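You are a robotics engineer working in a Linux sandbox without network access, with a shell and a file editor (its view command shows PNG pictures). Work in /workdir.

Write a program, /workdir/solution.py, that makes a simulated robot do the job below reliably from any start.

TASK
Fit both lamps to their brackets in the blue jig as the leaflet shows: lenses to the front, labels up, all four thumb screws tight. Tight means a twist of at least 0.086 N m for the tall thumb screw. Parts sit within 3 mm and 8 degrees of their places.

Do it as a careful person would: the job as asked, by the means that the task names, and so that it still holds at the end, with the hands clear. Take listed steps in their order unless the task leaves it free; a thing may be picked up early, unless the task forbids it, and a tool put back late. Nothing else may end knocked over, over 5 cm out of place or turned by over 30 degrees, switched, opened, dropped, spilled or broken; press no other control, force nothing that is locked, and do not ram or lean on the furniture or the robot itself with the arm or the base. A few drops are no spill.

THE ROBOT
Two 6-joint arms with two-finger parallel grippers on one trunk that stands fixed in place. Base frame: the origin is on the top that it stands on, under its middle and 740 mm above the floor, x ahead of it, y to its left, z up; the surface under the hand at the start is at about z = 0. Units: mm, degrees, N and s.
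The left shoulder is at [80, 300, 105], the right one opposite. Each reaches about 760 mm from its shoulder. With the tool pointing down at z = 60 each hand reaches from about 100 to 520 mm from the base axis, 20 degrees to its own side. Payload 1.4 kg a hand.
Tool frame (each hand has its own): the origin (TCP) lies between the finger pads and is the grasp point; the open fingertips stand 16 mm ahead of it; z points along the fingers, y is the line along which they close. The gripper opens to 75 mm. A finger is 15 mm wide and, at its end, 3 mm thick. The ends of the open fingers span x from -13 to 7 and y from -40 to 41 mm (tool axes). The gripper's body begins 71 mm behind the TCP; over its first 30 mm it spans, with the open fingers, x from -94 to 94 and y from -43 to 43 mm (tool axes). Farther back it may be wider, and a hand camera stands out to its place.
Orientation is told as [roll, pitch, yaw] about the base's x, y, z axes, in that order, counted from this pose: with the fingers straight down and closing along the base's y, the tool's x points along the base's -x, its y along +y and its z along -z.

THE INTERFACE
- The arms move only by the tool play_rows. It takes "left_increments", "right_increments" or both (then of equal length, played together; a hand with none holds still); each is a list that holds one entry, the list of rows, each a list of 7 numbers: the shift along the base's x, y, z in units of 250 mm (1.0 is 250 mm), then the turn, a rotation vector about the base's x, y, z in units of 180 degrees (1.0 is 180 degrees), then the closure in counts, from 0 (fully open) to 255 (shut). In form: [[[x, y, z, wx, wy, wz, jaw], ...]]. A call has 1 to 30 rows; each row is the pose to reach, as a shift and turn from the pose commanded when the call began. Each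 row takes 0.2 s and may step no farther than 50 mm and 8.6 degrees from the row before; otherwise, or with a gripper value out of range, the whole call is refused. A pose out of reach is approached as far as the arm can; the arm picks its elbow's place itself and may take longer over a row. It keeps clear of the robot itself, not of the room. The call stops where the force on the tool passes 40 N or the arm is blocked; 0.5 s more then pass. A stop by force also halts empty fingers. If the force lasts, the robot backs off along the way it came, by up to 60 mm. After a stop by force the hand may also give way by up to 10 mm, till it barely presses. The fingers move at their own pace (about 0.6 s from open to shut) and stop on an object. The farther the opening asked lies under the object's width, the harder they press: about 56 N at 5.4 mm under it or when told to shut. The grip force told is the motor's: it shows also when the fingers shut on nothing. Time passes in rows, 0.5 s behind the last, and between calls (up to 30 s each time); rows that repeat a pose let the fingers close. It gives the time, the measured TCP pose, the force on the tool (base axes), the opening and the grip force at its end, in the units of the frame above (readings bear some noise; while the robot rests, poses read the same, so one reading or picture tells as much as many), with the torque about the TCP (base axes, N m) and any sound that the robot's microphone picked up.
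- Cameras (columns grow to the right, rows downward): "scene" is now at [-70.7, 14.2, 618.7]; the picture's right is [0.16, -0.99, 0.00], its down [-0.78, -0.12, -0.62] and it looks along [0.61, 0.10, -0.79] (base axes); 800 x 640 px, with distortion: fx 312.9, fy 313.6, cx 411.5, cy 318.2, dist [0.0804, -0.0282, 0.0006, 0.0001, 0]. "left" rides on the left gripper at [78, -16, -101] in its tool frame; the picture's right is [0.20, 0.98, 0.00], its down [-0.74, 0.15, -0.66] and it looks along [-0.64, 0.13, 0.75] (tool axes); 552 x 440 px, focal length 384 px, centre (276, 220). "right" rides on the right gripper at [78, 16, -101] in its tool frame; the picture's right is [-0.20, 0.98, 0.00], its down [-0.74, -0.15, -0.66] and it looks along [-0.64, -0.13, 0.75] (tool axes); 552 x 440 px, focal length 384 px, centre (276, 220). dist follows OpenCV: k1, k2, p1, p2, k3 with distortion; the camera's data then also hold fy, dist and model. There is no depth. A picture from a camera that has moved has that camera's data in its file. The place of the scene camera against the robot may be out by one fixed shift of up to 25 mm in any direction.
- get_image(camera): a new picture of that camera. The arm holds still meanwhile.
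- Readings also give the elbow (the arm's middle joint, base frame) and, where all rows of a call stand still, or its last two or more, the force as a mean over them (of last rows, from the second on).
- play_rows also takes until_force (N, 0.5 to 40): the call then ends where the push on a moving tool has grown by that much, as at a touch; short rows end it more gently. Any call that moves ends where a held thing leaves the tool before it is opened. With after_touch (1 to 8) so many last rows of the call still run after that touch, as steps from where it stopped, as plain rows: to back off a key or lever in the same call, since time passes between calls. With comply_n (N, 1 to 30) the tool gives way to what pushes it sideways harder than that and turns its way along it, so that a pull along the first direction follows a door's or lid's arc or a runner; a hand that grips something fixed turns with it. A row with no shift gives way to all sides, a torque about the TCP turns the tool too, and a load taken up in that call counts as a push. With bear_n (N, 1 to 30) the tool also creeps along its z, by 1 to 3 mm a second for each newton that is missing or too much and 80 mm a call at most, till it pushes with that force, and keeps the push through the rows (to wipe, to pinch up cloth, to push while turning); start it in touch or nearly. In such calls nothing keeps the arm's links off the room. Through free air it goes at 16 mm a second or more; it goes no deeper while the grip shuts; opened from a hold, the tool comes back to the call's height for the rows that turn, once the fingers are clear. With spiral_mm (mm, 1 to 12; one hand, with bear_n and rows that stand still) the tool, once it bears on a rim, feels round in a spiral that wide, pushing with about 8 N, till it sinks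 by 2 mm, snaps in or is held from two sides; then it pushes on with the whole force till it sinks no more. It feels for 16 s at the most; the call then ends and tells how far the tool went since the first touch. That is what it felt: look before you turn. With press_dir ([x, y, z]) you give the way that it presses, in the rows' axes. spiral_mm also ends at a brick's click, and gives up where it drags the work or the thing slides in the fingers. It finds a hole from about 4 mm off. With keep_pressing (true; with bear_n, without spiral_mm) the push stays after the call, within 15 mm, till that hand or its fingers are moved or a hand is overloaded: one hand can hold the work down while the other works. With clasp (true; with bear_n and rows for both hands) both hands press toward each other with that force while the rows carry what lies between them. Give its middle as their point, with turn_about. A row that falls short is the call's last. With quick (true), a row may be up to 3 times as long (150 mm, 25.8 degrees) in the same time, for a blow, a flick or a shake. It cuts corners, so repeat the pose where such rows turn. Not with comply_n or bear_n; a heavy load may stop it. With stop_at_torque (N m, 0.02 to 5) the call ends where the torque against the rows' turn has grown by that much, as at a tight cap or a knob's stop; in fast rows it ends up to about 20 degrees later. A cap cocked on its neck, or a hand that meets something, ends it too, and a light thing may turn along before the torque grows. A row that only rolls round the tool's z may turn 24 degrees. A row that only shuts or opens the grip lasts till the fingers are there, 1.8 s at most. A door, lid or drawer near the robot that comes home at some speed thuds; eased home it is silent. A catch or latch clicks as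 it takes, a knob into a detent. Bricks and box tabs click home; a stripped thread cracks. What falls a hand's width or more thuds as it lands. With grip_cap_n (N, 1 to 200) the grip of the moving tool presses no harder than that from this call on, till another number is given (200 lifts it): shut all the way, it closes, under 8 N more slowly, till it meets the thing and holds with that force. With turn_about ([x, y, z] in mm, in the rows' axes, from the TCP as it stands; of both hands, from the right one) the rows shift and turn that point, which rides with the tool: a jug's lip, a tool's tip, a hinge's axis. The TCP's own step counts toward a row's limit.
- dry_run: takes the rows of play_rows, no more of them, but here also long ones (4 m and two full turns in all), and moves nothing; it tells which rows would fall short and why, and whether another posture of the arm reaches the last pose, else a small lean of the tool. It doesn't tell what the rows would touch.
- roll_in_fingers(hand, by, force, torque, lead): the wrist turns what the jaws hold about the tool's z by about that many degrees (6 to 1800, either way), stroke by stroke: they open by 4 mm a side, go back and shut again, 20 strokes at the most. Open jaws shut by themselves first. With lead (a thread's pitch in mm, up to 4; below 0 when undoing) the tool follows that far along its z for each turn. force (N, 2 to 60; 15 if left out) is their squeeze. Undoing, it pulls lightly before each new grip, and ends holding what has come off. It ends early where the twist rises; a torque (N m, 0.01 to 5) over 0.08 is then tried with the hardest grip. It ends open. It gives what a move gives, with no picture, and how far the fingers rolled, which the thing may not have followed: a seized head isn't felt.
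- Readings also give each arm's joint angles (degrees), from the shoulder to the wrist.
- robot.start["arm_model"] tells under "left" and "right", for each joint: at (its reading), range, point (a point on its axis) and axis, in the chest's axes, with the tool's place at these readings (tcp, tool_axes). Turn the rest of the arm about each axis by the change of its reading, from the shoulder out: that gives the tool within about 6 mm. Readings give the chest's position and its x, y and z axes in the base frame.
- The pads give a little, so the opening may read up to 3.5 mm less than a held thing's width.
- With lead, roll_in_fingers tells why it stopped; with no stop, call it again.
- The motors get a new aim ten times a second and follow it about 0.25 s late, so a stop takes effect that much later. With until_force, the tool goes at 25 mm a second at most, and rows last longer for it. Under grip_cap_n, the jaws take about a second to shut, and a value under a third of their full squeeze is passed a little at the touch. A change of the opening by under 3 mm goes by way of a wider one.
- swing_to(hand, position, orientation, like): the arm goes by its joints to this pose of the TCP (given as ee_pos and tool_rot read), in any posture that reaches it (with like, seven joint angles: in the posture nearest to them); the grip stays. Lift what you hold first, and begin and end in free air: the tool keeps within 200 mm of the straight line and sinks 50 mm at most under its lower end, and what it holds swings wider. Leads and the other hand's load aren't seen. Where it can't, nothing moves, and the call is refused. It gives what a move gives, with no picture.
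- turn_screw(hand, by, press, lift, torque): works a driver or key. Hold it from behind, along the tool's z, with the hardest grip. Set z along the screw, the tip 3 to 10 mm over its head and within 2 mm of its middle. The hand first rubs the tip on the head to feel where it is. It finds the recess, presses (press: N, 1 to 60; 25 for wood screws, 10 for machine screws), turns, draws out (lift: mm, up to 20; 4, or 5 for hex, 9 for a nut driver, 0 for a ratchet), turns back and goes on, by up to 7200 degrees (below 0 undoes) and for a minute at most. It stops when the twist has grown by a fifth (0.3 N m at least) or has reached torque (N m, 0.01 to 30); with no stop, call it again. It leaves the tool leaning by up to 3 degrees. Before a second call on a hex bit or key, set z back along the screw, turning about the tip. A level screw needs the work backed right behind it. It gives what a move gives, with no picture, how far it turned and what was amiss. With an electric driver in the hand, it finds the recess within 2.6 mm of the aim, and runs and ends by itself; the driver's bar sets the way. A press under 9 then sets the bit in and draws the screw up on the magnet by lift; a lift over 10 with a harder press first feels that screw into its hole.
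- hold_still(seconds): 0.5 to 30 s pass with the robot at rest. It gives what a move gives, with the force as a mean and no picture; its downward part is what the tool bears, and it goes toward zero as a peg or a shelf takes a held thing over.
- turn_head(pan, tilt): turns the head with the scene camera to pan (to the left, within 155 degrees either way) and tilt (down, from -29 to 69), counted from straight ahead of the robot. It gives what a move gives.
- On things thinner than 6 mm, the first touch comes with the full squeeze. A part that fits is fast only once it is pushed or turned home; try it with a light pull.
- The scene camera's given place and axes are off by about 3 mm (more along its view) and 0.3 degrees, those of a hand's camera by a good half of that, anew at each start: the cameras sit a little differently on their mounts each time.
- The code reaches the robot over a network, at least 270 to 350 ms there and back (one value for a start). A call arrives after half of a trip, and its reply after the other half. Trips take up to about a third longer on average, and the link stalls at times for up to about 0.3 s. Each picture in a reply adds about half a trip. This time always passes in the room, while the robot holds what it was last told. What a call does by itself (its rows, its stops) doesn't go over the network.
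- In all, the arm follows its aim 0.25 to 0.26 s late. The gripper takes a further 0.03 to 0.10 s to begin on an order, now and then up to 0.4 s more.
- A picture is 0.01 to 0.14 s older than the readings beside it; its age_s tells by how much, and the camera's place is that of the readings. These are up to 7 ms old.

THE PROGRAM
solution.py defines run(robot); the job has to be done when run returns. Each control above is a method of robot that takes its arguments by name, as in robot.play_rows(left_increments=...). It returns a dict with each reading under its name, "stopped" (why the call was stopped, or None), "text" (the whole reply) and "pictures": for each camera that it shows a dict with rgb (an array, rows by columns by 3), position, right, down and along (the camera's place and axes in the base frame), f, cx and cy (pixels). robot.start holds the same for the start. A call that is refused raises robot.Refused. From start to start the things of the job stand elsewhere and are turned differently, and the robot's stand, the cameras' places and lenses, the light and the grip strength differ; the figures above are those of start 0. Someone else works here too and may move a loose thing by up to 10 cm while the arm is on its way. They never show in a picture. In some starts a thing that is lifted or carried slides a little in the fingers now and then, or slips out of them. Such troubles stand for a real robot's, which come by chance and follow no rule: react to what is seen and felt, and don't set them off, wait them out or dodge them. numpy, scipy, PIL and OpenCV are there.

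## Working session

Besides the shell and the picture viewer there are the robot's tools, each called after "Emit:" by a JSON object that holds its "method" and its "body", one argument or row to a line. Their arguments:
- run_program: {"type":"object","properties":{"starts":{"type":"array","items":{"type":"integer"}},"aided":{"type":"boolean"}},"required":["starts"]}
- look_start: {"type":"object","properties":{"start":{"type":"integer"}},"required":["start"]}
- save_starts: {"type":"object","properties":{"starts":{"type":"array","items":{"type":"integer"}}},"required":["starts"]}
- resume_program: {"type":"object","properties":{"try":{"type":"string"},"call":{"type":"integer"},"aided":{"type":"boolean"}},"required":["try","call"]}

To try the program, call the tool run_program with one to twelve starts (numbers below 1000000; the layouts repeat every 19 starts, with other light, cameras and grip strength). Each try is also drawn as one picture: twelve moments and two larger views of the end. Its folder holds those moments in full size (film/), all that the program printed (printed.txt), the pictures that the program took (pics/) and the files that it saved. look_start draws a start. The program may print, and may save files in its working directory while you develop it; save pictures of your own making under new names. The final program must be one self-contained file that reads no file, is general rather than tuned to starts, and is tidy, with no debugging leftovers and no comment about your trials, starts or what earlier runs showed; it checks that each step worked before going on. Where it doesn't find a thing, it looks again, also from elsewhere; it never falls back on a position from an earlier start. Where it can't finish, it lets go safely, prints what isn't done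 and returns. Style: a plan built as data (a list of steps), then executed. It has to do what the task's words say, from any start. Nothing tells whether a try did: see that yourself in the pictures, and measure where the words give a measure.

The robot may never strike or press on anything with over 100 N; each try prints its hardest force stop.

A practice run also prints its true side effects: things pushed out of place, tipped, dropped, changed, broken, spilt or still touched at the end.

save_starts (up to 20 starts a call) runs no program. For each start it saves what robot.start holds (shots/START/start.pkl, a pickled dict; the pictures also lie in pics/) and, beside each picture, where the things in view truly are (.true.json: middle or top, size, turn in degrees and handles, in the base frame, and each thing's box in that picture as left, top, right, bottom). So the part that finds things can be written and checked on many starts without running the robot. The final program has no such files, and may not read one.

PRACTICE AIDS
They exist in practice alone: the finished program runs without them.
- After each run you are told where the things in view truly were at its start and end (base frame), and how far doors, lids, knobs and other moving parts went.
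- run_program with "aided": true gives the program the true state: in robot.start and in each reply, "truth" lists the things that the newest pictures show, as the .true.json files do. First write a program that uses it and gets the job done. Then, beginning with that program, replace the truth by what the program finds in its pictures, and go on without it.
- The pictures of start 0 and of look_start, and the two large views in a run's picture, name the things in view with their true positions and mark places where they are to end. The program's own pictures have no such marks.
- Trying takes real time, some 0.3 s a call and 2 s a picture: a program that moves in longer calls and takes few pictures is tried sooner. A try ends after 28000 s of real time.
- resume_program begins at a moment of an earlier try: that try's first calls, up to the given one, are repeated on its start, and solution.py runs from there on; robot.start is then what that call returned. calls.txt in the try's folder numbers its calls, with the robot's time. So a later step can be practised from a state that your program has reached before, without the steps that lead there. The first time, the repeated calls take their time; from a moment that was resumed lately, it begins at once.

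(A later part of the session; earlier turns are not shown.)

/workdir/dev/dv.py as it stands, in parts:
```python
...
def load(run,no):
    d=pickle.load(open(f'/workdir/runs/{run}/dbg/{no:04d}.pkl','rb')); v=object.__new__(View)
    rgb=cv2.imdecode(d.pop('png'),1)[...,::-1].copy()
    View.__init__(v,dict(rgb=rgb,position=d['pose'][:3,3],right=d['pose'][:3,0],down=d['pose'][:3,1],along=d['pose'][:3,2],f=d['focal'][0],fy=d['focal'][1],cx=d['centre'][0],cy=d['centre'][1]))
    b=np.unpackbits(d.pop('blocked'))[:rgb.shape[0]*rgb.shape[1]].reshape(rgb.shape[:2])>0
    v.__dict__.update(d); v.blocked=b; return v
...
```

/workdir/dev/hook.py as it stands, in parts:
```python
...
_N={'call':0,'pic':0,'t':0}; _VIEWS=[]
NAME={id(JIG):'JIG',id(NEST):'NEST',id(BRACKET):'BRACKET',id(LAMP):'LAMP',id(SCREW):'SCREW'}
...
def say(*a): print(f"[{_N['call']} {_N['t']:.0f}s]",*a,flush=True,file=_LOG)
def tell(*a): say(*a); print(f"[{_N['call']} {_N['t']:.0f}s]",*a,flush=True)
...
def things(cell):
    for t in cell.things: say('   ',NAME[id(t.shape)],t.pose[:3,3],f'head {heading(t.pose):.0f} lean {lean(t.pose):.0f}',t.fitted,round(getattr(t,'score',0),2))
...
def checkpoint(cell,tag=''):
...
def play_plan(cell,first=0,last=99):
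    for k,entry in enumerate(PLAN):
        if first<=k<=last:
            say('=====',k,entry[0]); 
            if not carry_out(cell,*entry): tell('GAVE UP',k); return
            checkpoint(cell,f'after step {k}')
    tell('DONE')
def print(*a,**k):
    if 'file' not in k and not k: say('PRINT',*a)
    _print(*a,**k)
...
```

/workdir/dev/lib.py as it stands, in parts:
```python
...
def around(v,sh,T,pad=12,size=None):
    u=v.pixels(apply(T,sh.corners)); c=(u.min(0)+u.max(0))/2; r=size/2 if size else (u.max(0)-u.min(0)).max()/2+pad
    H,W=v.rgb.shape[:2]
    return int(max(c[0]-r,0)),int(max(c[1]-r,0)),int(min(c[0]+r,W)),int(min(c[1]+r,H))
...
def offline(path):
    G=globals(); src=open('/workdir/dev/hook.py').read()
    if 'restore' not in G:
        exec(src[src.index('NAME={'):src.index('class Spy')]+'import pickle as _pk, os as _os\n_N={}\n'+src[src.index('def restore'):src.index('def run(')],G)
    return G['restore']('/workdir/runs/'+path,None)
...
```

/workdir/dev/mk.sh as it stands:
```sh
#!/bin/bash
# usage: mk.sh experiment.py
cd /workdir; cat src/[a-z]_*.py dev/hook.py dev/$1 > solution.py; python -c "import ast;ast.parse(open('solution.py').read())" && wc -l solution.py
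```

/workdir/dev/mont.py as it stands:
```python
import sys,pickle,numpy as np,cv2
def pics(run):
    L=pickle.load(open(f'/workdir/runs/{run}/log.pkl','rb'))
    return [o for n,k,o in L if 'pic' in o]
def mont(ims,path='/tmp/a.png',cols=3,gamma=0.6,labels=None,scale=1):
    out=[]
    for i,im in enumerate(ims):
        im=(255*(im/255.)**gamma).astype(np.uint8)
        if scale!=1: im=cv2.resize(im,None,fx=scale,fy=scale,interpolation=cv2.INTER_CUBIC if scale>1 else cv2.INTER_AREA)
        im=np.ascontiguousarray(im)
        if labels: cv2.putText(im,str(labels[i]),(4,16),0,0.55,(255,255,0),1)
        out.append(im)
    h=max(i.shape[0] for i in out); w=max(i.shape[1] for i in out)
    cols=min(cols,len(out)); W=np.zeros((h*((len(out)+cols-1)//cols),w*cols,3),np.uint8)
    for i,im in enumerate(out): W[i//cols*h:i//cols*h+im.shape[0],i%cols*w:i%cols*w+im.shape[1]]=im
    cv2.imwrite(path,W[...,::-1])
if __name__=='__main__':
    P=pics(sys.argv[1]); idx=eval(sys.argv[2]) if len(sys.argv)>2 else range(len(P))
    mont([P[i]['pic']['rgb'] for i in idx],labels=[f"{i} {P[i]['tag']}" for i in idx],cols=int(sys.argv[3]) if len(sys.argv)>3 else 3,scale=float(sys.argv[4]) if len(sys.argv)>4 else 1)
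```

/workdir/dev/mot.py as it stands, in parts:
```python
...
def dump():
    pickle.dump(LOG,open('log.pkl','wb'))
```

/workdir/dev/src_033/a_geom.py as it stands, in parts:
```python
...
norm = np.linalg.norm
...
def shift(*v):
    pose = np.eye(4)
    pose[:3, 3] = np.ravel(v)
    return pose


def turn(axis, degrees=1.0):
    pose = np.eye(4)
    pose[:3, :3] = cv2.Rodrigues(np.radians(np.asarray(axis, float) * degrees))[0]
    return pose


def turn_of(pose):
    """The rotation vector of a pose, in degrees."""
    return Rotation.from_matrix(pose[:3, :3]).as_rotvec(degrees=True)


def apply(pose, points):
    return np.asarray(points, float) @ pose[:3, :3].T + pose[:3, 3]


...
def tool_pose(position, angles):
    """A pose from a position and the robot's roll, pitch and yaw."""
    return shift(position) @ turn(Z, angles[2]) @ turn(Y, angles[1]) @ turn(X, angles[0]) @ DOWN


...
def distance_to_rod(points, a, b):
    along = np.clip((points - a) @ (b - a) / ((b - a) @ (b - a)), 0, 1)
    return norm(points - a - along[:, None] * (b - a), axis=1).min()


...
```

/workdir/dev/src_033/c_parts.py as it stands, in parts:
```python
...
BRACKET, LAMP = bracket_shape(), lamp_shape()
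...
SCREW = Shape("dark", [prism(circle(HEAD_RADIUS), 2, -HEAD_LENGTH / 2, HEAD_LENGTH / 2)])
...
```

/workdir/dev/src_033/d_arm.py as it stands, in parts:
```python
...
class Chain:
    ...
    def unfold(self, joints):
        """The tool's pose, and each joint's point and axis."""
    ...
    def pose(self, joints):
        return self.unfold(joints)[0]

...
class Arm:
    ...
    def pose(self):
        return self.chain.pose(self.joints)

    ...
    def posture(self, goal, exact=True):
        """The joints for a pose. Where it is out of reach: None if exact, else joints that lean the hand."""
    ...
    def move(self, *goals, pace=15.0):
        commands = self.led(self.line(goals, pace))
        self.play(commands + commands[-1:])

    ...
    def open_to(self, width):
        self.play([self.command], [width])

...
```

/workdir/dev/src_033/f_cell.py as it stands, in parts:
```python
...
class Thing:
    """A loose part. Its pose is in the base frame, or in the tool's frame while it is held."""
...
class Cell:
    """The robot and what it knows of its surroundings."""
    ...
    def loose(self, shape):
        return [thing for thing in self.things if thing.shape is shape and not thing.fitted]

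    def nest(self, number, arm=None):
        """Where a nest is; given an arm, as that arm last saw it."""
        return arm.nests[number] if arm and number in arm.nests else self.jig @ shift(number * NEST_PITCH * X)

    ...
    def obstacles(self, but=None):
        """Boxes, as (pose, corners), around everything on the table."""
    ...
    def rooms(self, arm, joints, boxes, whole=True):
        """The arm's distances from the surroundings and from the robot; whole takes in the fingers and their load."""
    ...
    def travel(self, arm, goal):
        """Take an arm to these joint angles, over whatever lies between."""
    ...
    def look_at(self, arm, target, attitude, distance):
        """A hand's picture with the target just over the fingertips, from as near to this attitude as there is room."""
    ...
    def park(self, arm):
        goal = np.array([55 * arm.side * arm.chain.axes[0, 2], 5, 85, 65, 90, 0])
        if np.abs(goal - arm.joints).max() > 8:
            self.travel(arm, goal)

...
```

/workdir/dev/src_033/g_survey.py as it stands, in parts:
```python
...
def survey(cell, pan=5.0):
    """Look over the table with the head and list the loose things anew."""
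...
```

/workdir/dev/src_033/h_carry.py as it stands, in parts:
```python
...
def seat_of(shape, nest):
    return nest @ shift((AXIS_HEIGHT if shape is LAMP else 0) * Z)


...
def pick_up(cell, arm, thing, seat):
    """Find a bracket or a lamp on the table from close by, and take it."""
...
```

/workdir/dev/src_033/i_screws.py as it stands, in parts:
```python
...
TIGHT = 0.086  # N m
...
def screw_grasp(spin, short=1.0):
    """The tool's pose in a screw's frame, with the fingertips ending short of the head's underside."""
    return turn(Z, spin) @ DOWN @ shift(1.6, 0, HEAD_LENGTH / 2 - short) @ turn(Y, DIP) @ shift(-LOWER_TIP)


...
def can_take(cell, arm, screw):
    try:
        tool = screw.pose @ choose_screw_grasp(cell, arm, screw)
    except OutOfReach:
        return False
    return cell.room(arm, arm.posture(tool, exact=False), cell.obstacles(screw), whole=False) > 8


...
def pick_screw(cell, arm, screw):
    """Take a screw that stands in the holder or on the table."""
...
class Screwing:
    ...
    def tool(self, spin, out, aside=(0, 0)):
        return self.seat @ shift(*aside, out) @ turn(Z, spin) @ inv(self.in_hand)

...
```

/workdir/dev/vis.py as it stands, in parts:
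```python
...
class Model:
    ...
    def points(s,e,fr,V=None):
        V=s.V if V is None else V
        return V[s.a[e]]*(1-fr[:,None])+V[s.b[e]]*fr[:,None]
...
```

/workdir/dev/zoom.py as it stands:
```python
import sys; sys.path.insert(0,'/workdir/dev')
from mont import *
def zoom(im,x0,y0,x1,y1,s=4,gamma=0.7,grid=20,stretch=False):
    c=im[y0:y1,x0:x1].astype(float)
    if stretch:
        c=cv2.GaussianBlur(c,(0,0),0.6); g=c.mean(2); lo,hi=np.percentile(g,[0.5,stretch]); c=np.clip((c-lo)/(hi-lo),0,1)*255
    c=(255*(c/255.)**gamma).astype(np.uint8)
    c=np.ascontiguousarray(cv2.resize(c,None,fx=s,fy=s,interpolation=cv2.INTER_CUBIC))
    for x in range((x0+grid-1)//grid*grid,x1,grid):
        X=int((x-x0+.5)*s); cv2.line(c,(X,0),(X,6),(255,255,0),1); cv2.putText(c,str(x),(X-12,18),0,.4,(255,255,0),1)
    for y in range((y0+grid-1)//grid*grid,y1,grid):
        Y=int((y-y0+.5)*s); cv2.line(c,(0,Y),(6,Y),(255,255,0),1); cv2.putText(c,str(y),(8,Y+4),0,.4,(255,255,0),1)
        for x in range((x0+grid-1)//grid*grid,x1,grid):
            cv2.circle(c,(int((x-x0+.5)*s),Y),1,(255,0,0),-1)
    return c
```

```bash
cd /workdir/dev; cat > t_fore.py <<'E'
from lib import *
import os
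for run in ('033_start76','033_start73','033_start74','033_start72','033_start79'):
    ck=sorted(os.listdir(f'/workdir/runs/{run}/ck'))[8]
    cell=offline(f'{run}/ck/{ck}'); a=cell.right
    for k in (('right',1),):
        w=cell.screwings[k]; print(run,ck,w.spins[0],w.spins[-1])
        for spin in (w.spins[0],w.spins[-1]):
            q=a.posture(w.tool(spin,0),exact=False); tool,piv,_=a.chain.unfold(q)
            pts=apply(tool,a.hull)
            print('  ',spin,q,'elbow',piv[2],'wrist',piv[3],piv[4],'rooms',cell.rooms(a,q,cell.obstacles(),False),'hull-forearm',distance_to_rod(pts,piv[2],piv[3]).round(0))
E
python t_fore.py; python - <<'E'
import pickle
s=pickle.load(open('/workdir/shots/0/start.pkl','rb')); print(s['arm_model']['right'])
E
sed -n 445,450p ../runs/033_start76/calls.txt
```

```text
033_start76 0522.pkl 45.0 -37.5
   45.0 [ 26.36   5.3  132.94 -24.37  50.22 -66.6 ] elbow [ 100.77 -279.32  367.89] wrist [ 284.53 -186.23  222.24] [ 359.26 -148.52  225.32] rooms [ 33.04 253.49] hull-forearm 123.0
   -37.5 [ 17.72  50.27  52.43  80.41  21.94 -55.24] elbow [ 272.7  -230.04  272.75] wrist [ 512.34 -151.17  273.93] [ 543.27 -141.1   196.73] rooms [ 21.11 156.77] hull-forearm 93.0
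033_start73 0528.pkl 45.0 -37.5
   45.0 [ 26.12   5.08 132.95 -23.52  50.45 -64.43] elbow [ 100.23 -280.93  367.87] wrist [ 287.21 -192.66  223.38] [ 363.   -156.9   226.48] rooms [ 36.5  252.84] hull-forearm 123.0
   -37.5 [ 17.56  50.63  51.75  82.09  22.36 -53.81] elbow [ 275.3  -235.25  271.59] wrist [ 516.87 -162.7   274.68] [ 547.17 -153.62  197.02] rooms [ 18.38 154.52] hull-forearm 93.0
033_start74 0532.pkl 45.0 -37.5
   45.0 [ 40.77  14.32 121.61 -26.58  63.9  -56.71] elbow [ 129.86 -240.51  359.05] wrist [ 291.41 -103.91  221.65] [355.21 -49.84 228.84] rooms [ 34.03 229.31] hull-forearm 132.0
   -37.5 [ 28.98  51.41  49.38  56.33  24.9  -24.51] elbow [ 262.45 -190.    264.31] wrist [484.13 -69.97 273.68] [538.2  -40.61 216.58] rooms [ 18.61 173.75] hull-forearm 97.0
033_start72 0535.pkl 45.0 -37.5
   45.0 [ 33.51  10.58 126.72 -23.17  57.51 -60.99] elbow [ 118.06 -260.41  364.09] wrist [ 291.34 -142.75  223.5 ] [360.64 -95.7  229.11] rooms [ 31.19 242.78] hull-forearm 129.0
   -37.5 [ 22.83  50.86  50.97  68.71  22.48 -37.08] elbow [ 267.15 -209.78  270.15] wrist [ 498.4  -109.23  277.17] [545.19 -88.9  210.5 ] rooms [ 19.72 166.36] hull-forearm 95.0
033_start79 0535.pkl 60.0 -22.5
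   60.0 [ 25.71  11.53 136.19 -34.55  53.07 -72.97] elbow [ 124.62 -263.44  363.38] wrist [ 283.95 -173.93  189.49] [ 355.89 -133.51  204.38] rooms [ 26.36 249.69] hull-forearm 126.0
   -22.5 [ 17.65  44.44  59.56  71.57  27.61 -52.21] elbow [ 251.77 -225.1   292.38] wrist [ 486.84 -133.57  293.02] [ 534.78 -114.92  226.8 ] rooms [ 52.57 194.72] hull-forearm 101.0
{'at': [0.6, 25.88, 0.0, 73.7, 81.59, 89.08, 1.01], 'range': [[-148.0, 173.0], [-88.0, 118.0], [0.0, 0.0], [2.0, 175.0], [-88.0, 88.0], [2.0, 178.0], [-118.0, 118.0]], 'point': [[60.0, -300.0, -40.9], [80.0, -299.8, 0.0], [80.0, -299.8, 0.0], [195.2, -298.6, 237.6], [446.8, -295.9, 255.9], [484.8, -295.5, 181.2], [444.5, -295.4, 146.7]], 'axis': [[0.0, 0.0, 1.0], [-0.0105, 0.9999, 0.0], [0.0, 0.0, 0.0], [-0.0105, 0.9999, 0.0], [-0.0105, 0.9999, 0.0], [-0.9997, -0.0105, 0.0205], [-0.0207, 0.0158, -0.9997]], 'slides': [False, False, False, False, False, False, False], 'tcp': [397.8, -293.0, 16.6], 'tool_axes': [[-0.9998, 0.0071, 0.0208], [0.0074, 0.9999, 0.0156], [-0.0207, 0.0158, -0.9997]]}
445 1435.1 s play_rows
446 1438.8 s play_rows
447 1439.2 s get_image
448 1445.0 s play_rows
449 1448.0 s play_rows
450 1451.8 s play_rows
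```

View /workdir/runs/033_start76/film.png

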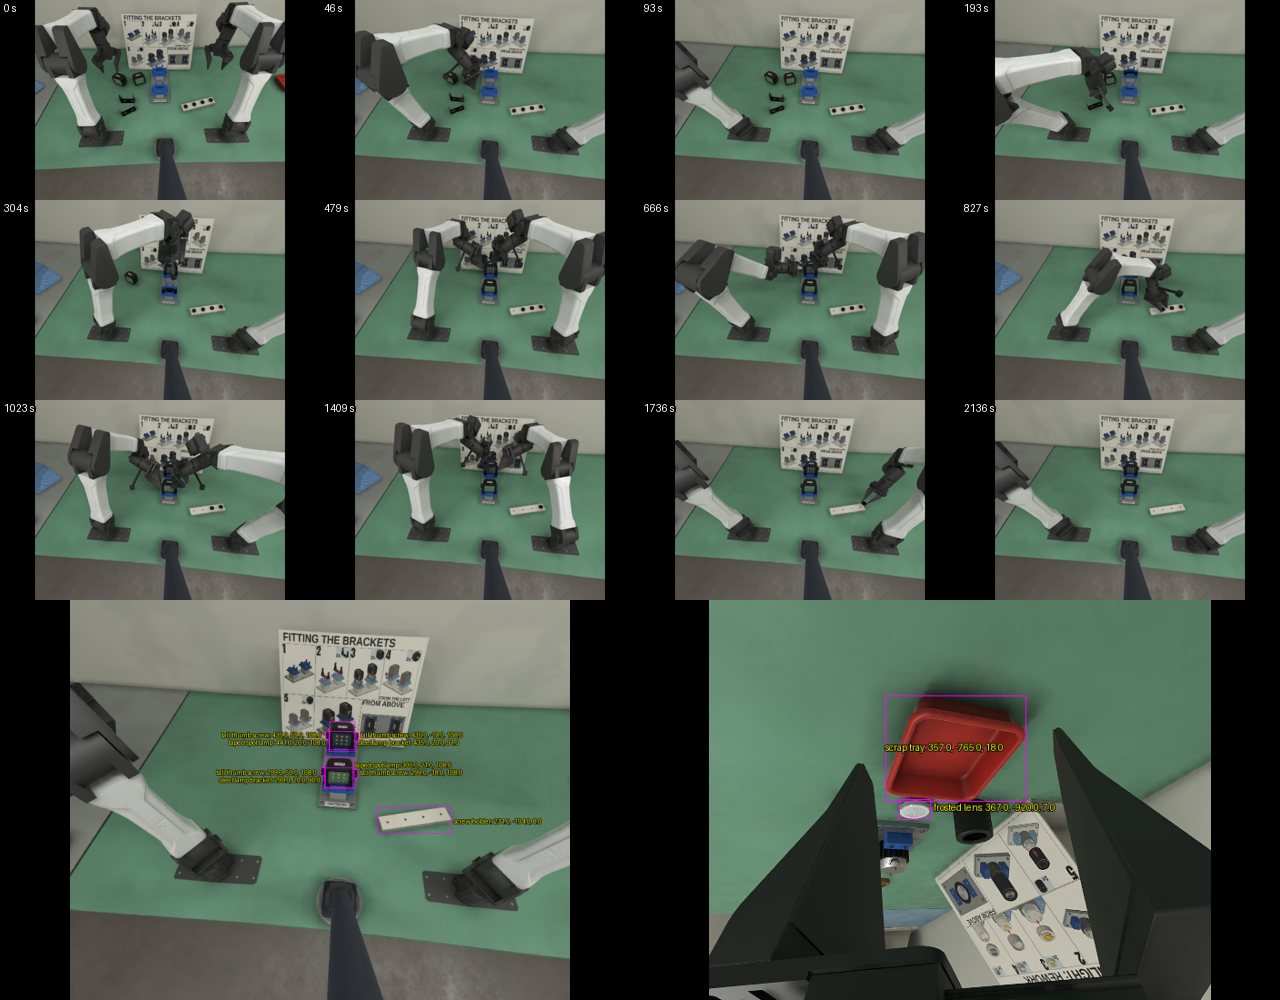

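```bash
cd /workdir/dev; ls ../runs/033_start85/ck; cat > t_85.py <<'E'
from lib import *
import os
run='033_start85'
for i in (1,5,8):
    ck=sorted(os.listdir(f'/workdir/runs/{run}/ck'))[i]
    cell=offline(f'{run}/ck/{ck}'); a=cell.right; s=[t for t in cell.loose(SCREW) if not t.in_holder][0]; print(ck,s.pose[:3,3],cell.jig[:3,3])
    for spin in range(0,360,15):
        T=s.pose@screw_grasp(spin); q=a.posture(T); q2=a.posture(shift(55*Z)@T); q3=a.posture(shift(-10*Z)@T)
        if q is not None: print('  ',spin,q,T[:3,2],q2 is not None,q3 is not None,cell.rooms(a,q,cell.obstacles(s),False),cell.rooms(a,q,cell.obstacles(s),True))
E
python t_85.py
```

```text
0014.pkl
0040.pkl
0068.pkl
0094.pkl
0121.pkl
0148.pkl
0279.pkl
0404.pkl
0512.pkl
0040.pkl [ 352.2 -105.9   12.5] [235.81 -33.79  62.3 ]
   105 [ 50.85  41.05  81.39  71.34 113.7  -47.19] [ 0.13 -0.48 -0.87] False True [-22.54 139.63] [-22.54 139.63]
   120 [ 53.12  33.48  93.66  60.68 117.11 -60.83] [ 0.25 -0.43 -0.87] True True [-18.35 170.48] [-22.1  170.48]
   135 [ 54.49  25.5  105.89  49.05 119.2  -76.18] [ 0.35 -0.35 -0.87] True True [-23.06 181.43] [-23.06 181.43]
   150 [ 54.62  17.32 117.68  36.91 119.42 -93.3 ] [ 0.43 -0.25 -0.87] True True [-21.97 168.92] [-21.97 168.92]
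   270 [ 14.26  13.45 122.99  31.18  60.52 109.27] [ 0.    0.5  -0.87] True True [ 19.56 173.81] [  7.45 173.81]
   285 [ 13.67  21.61 111.59  43.29  59.61  91.36] [-0.13  0.48 -0.87] True True [ 19.56 200.59] [  3.34 200.59]
   300 [14.5  29.72 99.52 55.24 60.89 75.16] [-0.25  0.43 -0.87] True True [ 27.71 191.05] [  0.7  191.05]
   315 [16.37 37.5  87.23 66.39 63.73 60.73] [-0.35  0.35 -0.87] True True [ 10.1  177.65] [ -1.07 177.65]
   330 [18.99 44.82 75.05 76.48 67.65 47.88] [-0.43  0.25 -0.87] False True [ -6.57 146.68] [ -6.57 146.68]
0148.pkl [ 352.2 -105.9   12.5] [235.81 -33.79  62.3 ]
   105 [ 50.85  41.05  81.39  71.34 113.7  -47.19] [ 0.13 -0.48 -0.87] False True [-22.54 139.63] [-22.54 139.63]
   120 [ 53.12  33.48  93.66  60.68 117.11 -60.83] [ 0.25 -0.43 -0.87] True True [-21.27 170.48] [-22.1  170.48]
   135 [ 54.49  25.5  105.89  49.05 119.2  -76.18] [ 0.35 -0.35 -0.87] True True [-32.79 181.43] [-32.79 181.43]
   150 [ 54.62  17.32 117.68  36.91 119.42 -93.3 ] [ 0.43 -0.25 -0.87] True True [-45.88 168.92] [-45.88 168.92]
   270 [ 14.26  13.45 122.99  31.18  60.52 109.27] [ 0.    0.5  -0.87] True True [  6.5  173.81] [  6.5  173.81]
   285 [ 13.67  21.61 111.59  43.29  59.61  91.36] [-0.13  0.48 -0.87] True True [  2.7  200.59] [  2.7  200.59]
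   300 [14.5  29.72 99.52 55.24 60.89 75.16] [-0.25  0.43 -0.87] True True [  2.66 191.05] [  0.7  191.05]
   315 [16.37 37.5  87.23 66.39 63.73 60.73] [-0.35  0.35 -0.87] True True [  2.64 177.65] [ -1.07 177.65]
   330 [18.99 44.82 75.05 76.48 67.65 47.88] [-0.43  0.25 -0.87] False True [ -6.57 146.68] [ -6.57 146.68]
0512.pkl [ 352.2 -105.9   12.5] [235.81 -33.79  62.3 ]
   105 [ 50.85  41.05  81.39  71.34 113.7  -47.19] [ 0.13 -0.48 -0.87] False True [-22.54 139.63] [-22.54 139.63]
   120 [ 53.12  33.48  93.66  60.68 117.11 -60.83] [ 0.25 -0.43 -0.87] True True [-21.27 170.48] [-21.97 170.48]
   135 [ 54.49  25.5  105.89  49.05 119.2  -76.18] [ 0.35 -0.35 -0.87] True True [-32.79 181.43] [-32.79 181.43]
   150 [ 54.62  17.32 117.68  36.91 119.42 -93.3 ] [ 0.43 -0.25 -0.87] True True [-45.88 168.92] [-45.88 168.92]
   270 [ 14.26  13.45 122.99  31.18  60.52 109.27] [ 0.    0.5  -0.87] True True [  6.5  173.81] [  6.5  173.81]
   285 [ 13.67  21.61 111.59  43.29  59.61  91.36] [-0.13  0.48 -0.87] True True [  2.7  200.59] [  2.7  200.59]
   300 [14.5  29.72 99.52 55.24 60.89 75.16] [-0.25  0.43 -0.87] True True [  2.66 191.05] [  0.7  191.05]
   315 [16.37 37.5  87.23 66.39 63.73 60.73] [-0.35  0.35 -0.87] True True [  2.64 177.65] [ -1.24 177.65]
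   330 [18.99 44.82 75.05 76.48 67.65 47.88] [-0.43  0.25 -0.87] False True [ -6.57 146.68] [ -6.57 146.68]
```

```bash
cd /workdir
for r in 029_start20 029_start26 031_start39 031_start40 031_start48; do echo $r; grep "TRUTH" runs/$r/log.txt | tail -1 | cut -c1-420; grep "PRINT" runs/$r/log.txt | head -4 | cut -c1-170; grep "sight \(LAMP\|SCREW\)" runs/$r/log.txt | tail -4 | cut -c1-110; done; cat dev/dv.py; ls runs/031_start40/pics | tail -8
```

```text
029_start20
[85 193s] TRUTH [('bracket', [435, 20, 90], 89.0, 0), ('lamp', [375, 135, 33], -95.0, 90), ('bracket', [206, 197, 28], 155.0, 0), ('lamp', [338, 256, 27], -111.0, 180), ('screw', [183, -221, 17], -127.0, 0), ('screw', [214, -181, 17], -127.0, 0), ('screw', [244, -141, 17], -127.0, 0), ('screw', [274, -101, 17], -127.0, 0), ('tray', [357, -765, 18], -87.0, 0), ('tray', [57, 745, 13], -90.0, 0)]
[69 162s] PRINT Could not put a bracket into the front nest: the part is not where it was seen.
[78 181s] PRINT Could not put a bracket into the front nest: the part is not where it was seen.
[87 200s] PRINT Could not put a bracket into the front nest: the part is not where it was seen.
029_start26
[149 352s] TRUTH [('bracket', [435, 20, 90], -90.0, 0), ('lamp', [324, 144, 27], 100.0, 180), ('bracket', [299, 20, 90], -90.0, 0), ('lamp', [441, 20, 108], -90.0, 90), ('screw', [172, -169, 17], -98.0, 0), ('screw', [179, -120, 17], -98.0, 0), ('screw', [186, -70, 17], -98.0, 0), ('screw', [315, -77, 9], -73.0, 0), ('tray', [357, -765, 18], -87.0, 0), ('tray', [57, 745, 13], -90.0, 0)]
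[107 252s] PRINT Could not put a lamp into the rear bracket: the left hand was stopped: stopped in row 14 (left hand): the held thing left the tool; the commanded pose is
[138 331s] PRINT Could not put a lamp into the front bracket: no such part is in sight.
[145 347s] PRINT Could not put a lamp into the front bracket: no such part is in sight.
[149 352s] PRINT Could not put a lamp into the front bracket: no such part is in sight.
[127 300s]   sight LAMP share 0.78 n 272 at [435.33  17.51 147.39] moved [-3.82  0.02  8.18  0.   -0.05 -0.19]
[127 300s]   sight LAMP share 0.78 n 272 at [435.25  17.5  147.42] moved [ 2.42 -0.08  2.2  -0.18 -9.02 -0.24]
[127 300s]   sight LAMP share 0.78 n 272 at [435.32  17.52 147.4 ] moved [-4.09  0.02  1.    0.13  8.93 -0.2 ]
[138 331s]   sight LAMP share 0.74 n 174 at [435.12  17.33 109.37] moved [-0.75 -0.1   1.1   0.21 -2.01  1.46]
031_start39
[148 349s] TRUTH [('bracket', [435, 20, 90], 90.0, 0), ('lamp', [474, 150, 27], -86.0, 163), ('bracket', [299, 20, 90], -90.0, 0), ('lamp', [441, 20, 108], -90.0, 90), ('screw', [183, -221, 17], -127.0, 0), ('screw', [214, -181, 17], -127.0, 0), ('screw', [244, -141, 17], -127.0, 0), ('screw', [274, -101, 17], -127.0, 0), ('tray', [357, -765, 18], -87.0, 0), ('holder', [229, -161, 8], -127.0, 0)]
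[104 247s] PRINT Could not put a lamp into the rear bracket: the part is not where it was seen.
[139 335s] PRINT Could not put a lamp into the front bracket: no such part is in sight.
[144 345s] PRINT Could not put a lamp into the front bracket: no such part is in sight.
[148 349s] PRINT Could not put a lamp into the front bracket: no such part is in sight.
[121 286s]   sight LAMP share 0.84 n 298 at [361.   247.69  78.81] moved [-0.21 -0.22 -0.37 -0.37 -0.31  0.06]
[123 291s]   sight LAMP share 0.83 n 286 at [417.49  16.44 169.24] moved [-0.17 -0.01  0.09 -0.1  -0.03 -0.24]
[126 299s]   sight LAMP share 0.81 n 242 at [417.32  19.7  141.16] moved [-0.14 -0.06 -0.12  0.13  0.39 -0.2 ]
[139 335s]   sight LAMP share 0.83 n 172 at [417.05  16.46 110.36] moved [-1.03 -0.05  1.32  0.19 -2.08  1.16]
031_start40
[579 1666s] TRUTH [('bracket', [435, -80, 90], -90.0, 0), ('lamp', [441, -80, 108], -90.0, 90), ('bracket', [299, -80, 90], 90.0, 0), ('lamp', [305, -80, 108], -90.0, 90), ('screw', [391, -382, 17], -60.0, 0), ('screw', [432, -178, 7], -78.0, 43), ('screw', [299, -42, 108], 180.0, 90), ('screw', [435, -40, 108], 0.0, 90), ('tray', [57, 645, 13], -90.0, 0), ('holder', [354, -317, 8], -60.0, 0)]
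[538 1555s] PRINT Could not fit and tighten the rear lamp's right screw: the right hand was stopped in row 6 (right hand): the held thing left the tool; the commanded pos
[566 1635s] PRINT Could not fit and tighten the rear lamp's right screw: the fingers lost the screw's head.
[594 1710s] PRINT Could not fit and tighten the rear lamp's right screw: the screw is no longer in the lamp.
[359 954s]   sight SCREW share 0.98 n 29 at [181.72  16.86  50.54] moved [-0.75 -0.01 -0.52  0.   -0.    0.  ]
[481 1370s]   sight SCREW share 0.99 n 32 at [ 355.79 -334.62   17.19] moved [-0.76 -0.52 -3.31 -0.01  0.01 -0
[485 1378s]   sight SCREW share 0.97 n 58 at [ 355.54 -335.93   17.55] moved [-0.25 -1.31  0.37 -0.02  0.05  0
[492 1393s]   sight SCREW share 0.98 n 30 at [ 353.86 -333.8    49.36] moved [-0.4   0.76 -1.31 -0.    0.   -0
031_start48
[352 926s] TRUTH [('bracket', [435, 20, 90], 90.0, 0), ('lamp', [441, 21, 108], -90.0, 90), ('bracket', [299, 20, 90], -90.0, 0), ('lamp', [305, 20, 108], -90.0, 90), ('screw', [257, -251, 17], -110.0, 0), ('screw', [435, 60, 108], 178.0, 90), ('screw', [291, -157, 17], -110.0, 0), ('screw', [175, 3, 10], -148.0, 90), ('tray', [357, -765, 18], -87.0, 0), ('tray', [57, 745, 13], -90.0, 0)]
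[319 847s] PRINT Could not fit and tighten the front lamp's left screw: the left hand was stopped in row 11 (left hand): the held thing left the tool; the commanded pose 
[342 904s] PRINT Could not fit and tighten the front lamp's left screw: the fingers did not close on the part.
[355 940s] PRINT Could not fit and tighten the front lamp's left screw: the screw is not where it was seen.
[333 886s]   sight SCREW share 0.70 n 42 at [193.93  -2.77  18.51] moved [-0.82 -1.02 -0.26 -0.02 -0.    0.  ]
[335 888s]   sight SCREW share 0.86 n 29 at [194.68  -1.48  19.44] moved [-0.94  1.69  6.94 -0.01 -0.01 -0.  ]
[339 896s]   sight SCREW share 0.73 n 44 at [193.98  -2.28  18.8 ] moved [-0.7  -0.8  -0.64 -0.03 -0.   -0.  ]
[355 940s]   sight SCREW share 0.66 n 22 at [192.79   1.26  17.1 ] moved [-0.74  1.4   4.6   0.01 -0.    0.  ]
# dv.py RUN [numbers] [cols] [scale]: draw the debug views
from lib import *
import os
SH=dict(JIG=JIG,NEST=NEST,BRACKET=BRACKET,LAMP=LAMP,SCREW=SCREW)
def load(run,no):
    d=pickle.load(open(f'/workdir/runs/{run}/dbg/{no:04d}.pkl','rb')); v=object.__new__(View)
    rgb=cv2.imdecode(d.pop('png'),1)[...,::-1].copy()
    View.__init__(v,dict(rgb=rgb,position=d['pose'][:3,3],right=d['pose'][:3,0],down=d['pose'][:3,1],along=d['pose'][:3,2],f=d['focal'][0],fy=d['focal'][1],cx=d['centre'][0],cy=d['centre'][1]))
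    b=np.unpackbits(d.pop('blocked'))[:rgb.shape[0]*rgb.shape[1]].reshape(rgb.shape[:2])>0
    v.__dict__.update(d); v.blocked=b; return v
def nums(run): return sorted(int(f[:4]) for f in os.listdir(f'/workdir/runs/{run}/dbg'))
def show(v,s=1,crop=None):
    last={}
    for it in v.items:
        if it['name'] in SH: last[(it['name'],tuple((it['pose'][:3,3]/25).round()))]=it
    x0,y0,x1,y1=crop or (0,0,*v.rgb.shape[1::-1])
    im=cv2.resize((255*(v.rgb[y0:y1,x0:x1]/255.)**.6).astype(np.uint8),None,fx=s,fy=s,interpolation=cv2.INTER_CUBIC if s>=1 else cv2.INTER_AREA)
    for j,it in enumerate(last.values()):
        E=Edges(v,SH[it['name']],it['pose'],2,[(SH[a],b) for a,b in it['others'] if a in SH]); col=[(255,0,0),(255,255,0),(255,0,255),(0,255,255)][j%4]
        for u in (E.pixels-[x0,y0]+.5)*s-.5: cv2.circle(im,(int(round(u[0])),int(round(u[1]))),1 if s>1.5 else 0,col,-1)
        cv2.putText(im,f"{it['name']} {it['share']:.2f}",(4,32+14*j),0,.4,col,1)
    return im
if __name__=='__main__':
    run=sys.argv[1]; N=nums(run); print(N)
    if len(sys.argv)>2: N=eval(sys.argv[2])
    crop=eval(sys.argv[5]) if len(sys.argv)>5 else None
    mont([show(load(run,n),float(sys.argv[4]) if len(sys.argv)>4 else 1,crop) for n in N],cols=int(sys.argv[3]) if len(sys.argv)>3 else 3,gamma=1,labels=N)
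624_right.json
624_right.png
640_scene.json
640_scene.png
650_left.json
650_left.png
653_right.json
653_right.png
```

```bash
cd /workdir/dev; cat mont.py; python - <<'E'
from lib import *
import os
from PIL import Image
ims=[]
for run,no,h in (('031_start39',104,'left'),('033_start71',96,'left'),('031_start48',333,'left'),('031_start48',335,'left')):
    import dv
    v=dv.load(run,no); it=v.items[-1] if v.items else None
    print(run,no,len(v.items))
    if it is not None:
        x0,y0,x1,y1=around(v,dv.SH[it['name']],it['pose'],size=240 if it['name']=='LAMP' else 120)
    else: x0,y0,x1,y1=100,20,420,340
    ims.append(cv2.resize((255*(v.rgb[y0:y1,x0:x1]/255.)**.5).astype(np.uint8),(480,480),interpolation=cv2.INTER_CUBIC))
mont(ims,cols=4,gamma=1)
E
```

```text
import sys,pickle,numpy as np,cv2
def pics(run):
    L=pickle.load(open(f'/workdir/runs/{run}/log.pkl','rb'))
    return [o for n,k,o in L if 'pic' in o]
def mont(ims,path='/tmp/a.png',cols=3,gamma=0.6,labels=None,scale=1):
    out=[]
    for i,im in enumerate(ims):
        im=(255*(im/255.)**gamma).astype(np.uint8)
        if scale!=1: im=cv2.resize(im,None,fx=scale,fy=scale,interpolation=cv2.INTER_CUBIC if scale>1 else cv2.INTER_AREA)
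        im=np.ascontiguousarray(im)
        if labels: cv2.putText(im,str(labels[i]),(4,16),0,0.55,(255,255,0),1)
        out.append(im)
    h=max(i.shape[0] for i in out); w=max(i.shape[1] for i in out)
    cols=min(cols,len(out)); W=np.zeros((h*((len(out)+cols-1)//cols),w*cols,3),np.uint8)
    for i,im in enumerate(out): W[i//cols*h:i//cols*h+im.shape[0],i%cols*w:i%cols*w+im.shape[1]]=im
    cv2.imwrite(path,W[...,::-1])
if __name__=='__main__':
    P=pics(sys.argv[1]); idx=eval(sys.argv[2]) if len(sys.argv)>2 else range(len(P))
    mont([P[i]['pic']['rgb'] for i in idx],labels=[f"{i} {P[i]['tag']}" for i in idx],cols=int(sys.argv[3]) if len(sys.argv)>3 else 3,scale=float(sys.argv[4]) if len(sys.argv)>4 else 1)
031_start39 104 2
033_start71 96 1
031_start48 333 1
031_start48 335 1
```

View /tmp/a.png

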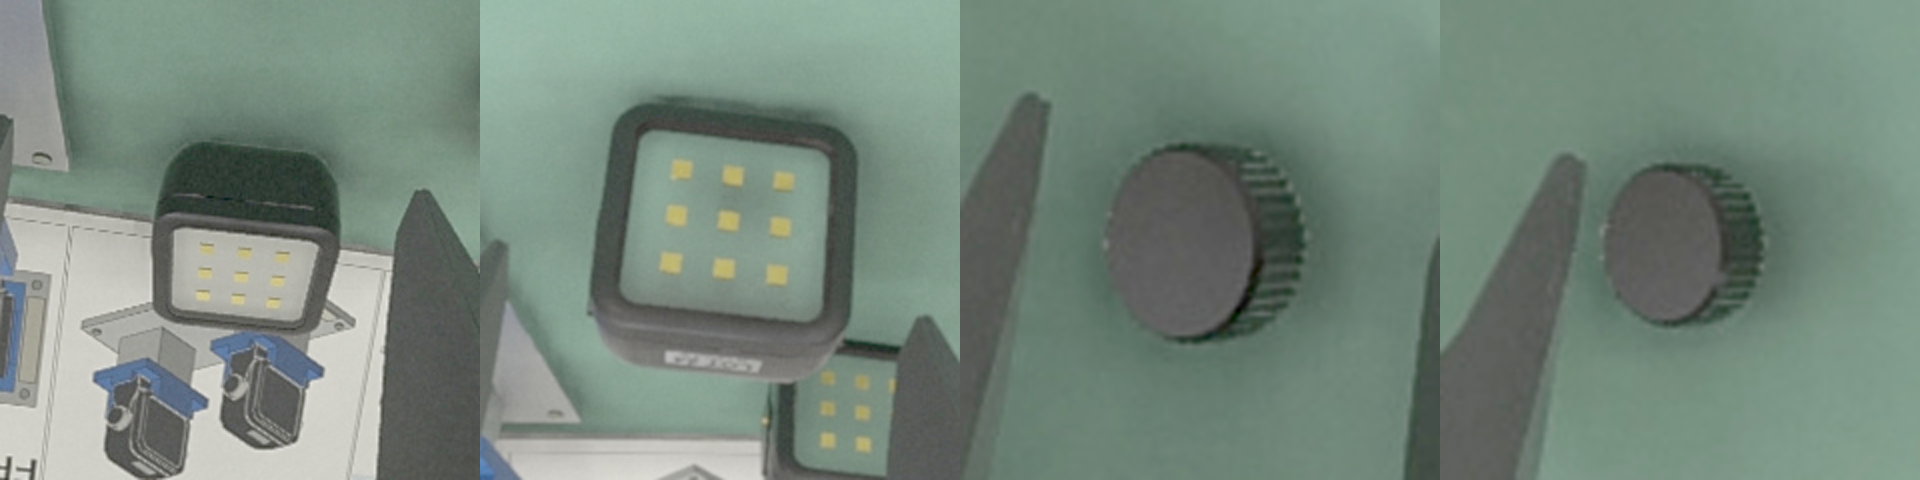

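```bash
cd /workdir; cat > dev/drop.py <<'E'
def main(robot):
    cell=Cell(robot); play_plan(cell,0,1)
    rng=np.random.default_rng(int(abs(cell.jig[0,3]*1000))%100000)
    def spot(arm,near):
        boxes=cell.obstacles(); best=[]
        for x,y in product(range(200,420,20),range(-420,421,20)):
            if (y-cell.jig[1,3])*arm.side<60: continue
            free=min(norm(np.maximum(np.abs(apply(t,[x,y,5])-(lo+hi)/2)-(hi-lo)/2,0)) for t,lo,hi in boxes)
            r=norm(np.array([x,y])-arm.chain.points[0,:2])
            if 200<r<380: best.append((min(free,90)-0.05*norm(np.array([x,y])-near[:2]),x,y))
        return np.array(max(best)[1:]+(0,),float)
    def drop(arm,th,wild):
        p=spot(arm,arm.pose[:3,3]); h=rng.uniform(40,130)
        T=arm.pose.copy()
        if wild: T=turn(Z,rng.uniform(-50,50))@T@turn(Y,rng.uniform(-25,55))@turn(X,rng.uniform(-15,15))
        T[:3,3]=p+(h+{LAMP:55,BRACKET:45,SCREW:25}[th.shape])*Z
        cell.travel(arm,arm.posture(T,exact=False)); say('DROP',NAME[id(th.shape)],wild,round(h),turn_of(arm.pose@th.pose))
        arm.open_to(75); arm.load=None; th.pose=shift(p+20*Z); cell.things.append(th); th.dropped=True
        arm.move(shift(50*Z)@arm.pose)
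    k=0
    for shape,arm in ((LAMP,cell.left),(BRACKET,cell.left),(SCREW,cell.right),(LAMP,cell.left),(BRACKET,cell.left),(SCREW,cell.right)):
        k+=1
        try:
            c=[t for t in cell.loose(shape) if not hasattr(t,'dropped')]
            if shape is SCREW:
                th=next(t for t in c if can_take(cell,arm,t)); pick_screw(cell,arm,th)
            else:
                th=max(c,key=lambda t:min(norm(t.pose[:2,3]-arm.chain.points[0,:2]),230)); pick_up(cell,arm,th,seat_of(shape,cell.nest(0)))
            drop(arm,th,k>3); cell.park(arm)
        except (Trouble,StopIteration,ValueError) as e:
            say('FAILED',k,e); arm.load=None; arm.open_to(75); cell.park(arm)
    survey(cell); T=[t for t in _N['truth'] if t['name'].split()[-1] in('lamp','bracket','screw')]
    data=[('head',_N['call'],T)]
    cell.things=[Thing({'lamp':LAMP,'bracket':BRACKET,'screw':SCREW}[t['name'].split()[-1]],shift(t['centre'][0],t['centre'][1],33 if 'lamp' in t['name'] else 10)) for t in T]
    for t in T:
        c=np.array(t['centre'],float); n=t['name'].split()[-1]
        if (n=='screw' and c[2]>14) or (n=='bracket' and t['tilt']<3) or (n=='lamp' and abs(t['tilt']-90)<2 and rng.random()<0.5): continue
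        arm=cell.left if c[1]>cell.jig[1,3] else cell.right
        to=c-arm.chain.points[0]; az=np.degrees(np.arctan2(to[1],to[0]))
        for yaw in (-40,0,40):
            try:
                v=cell.look_at(arm,c,tool_pose(0*X,(0,-10,az+yaw)),200 if n!='screw' else 170); data.append((arm.hand,v.no,t)); 
            except Trouble as e: say('FAILED look',e)
    survey(cell); _pk.dump(data,open('data.pkl','wb')); checkpoint(cell,'dropped')
    tell([(t['name'].split()[-1],int(t['centre'][2]),t['tilt']) for t in T if t['centre'][2]!=17])
E
dev/mk.sh drop.py
```

```text
1785 solution.py
```

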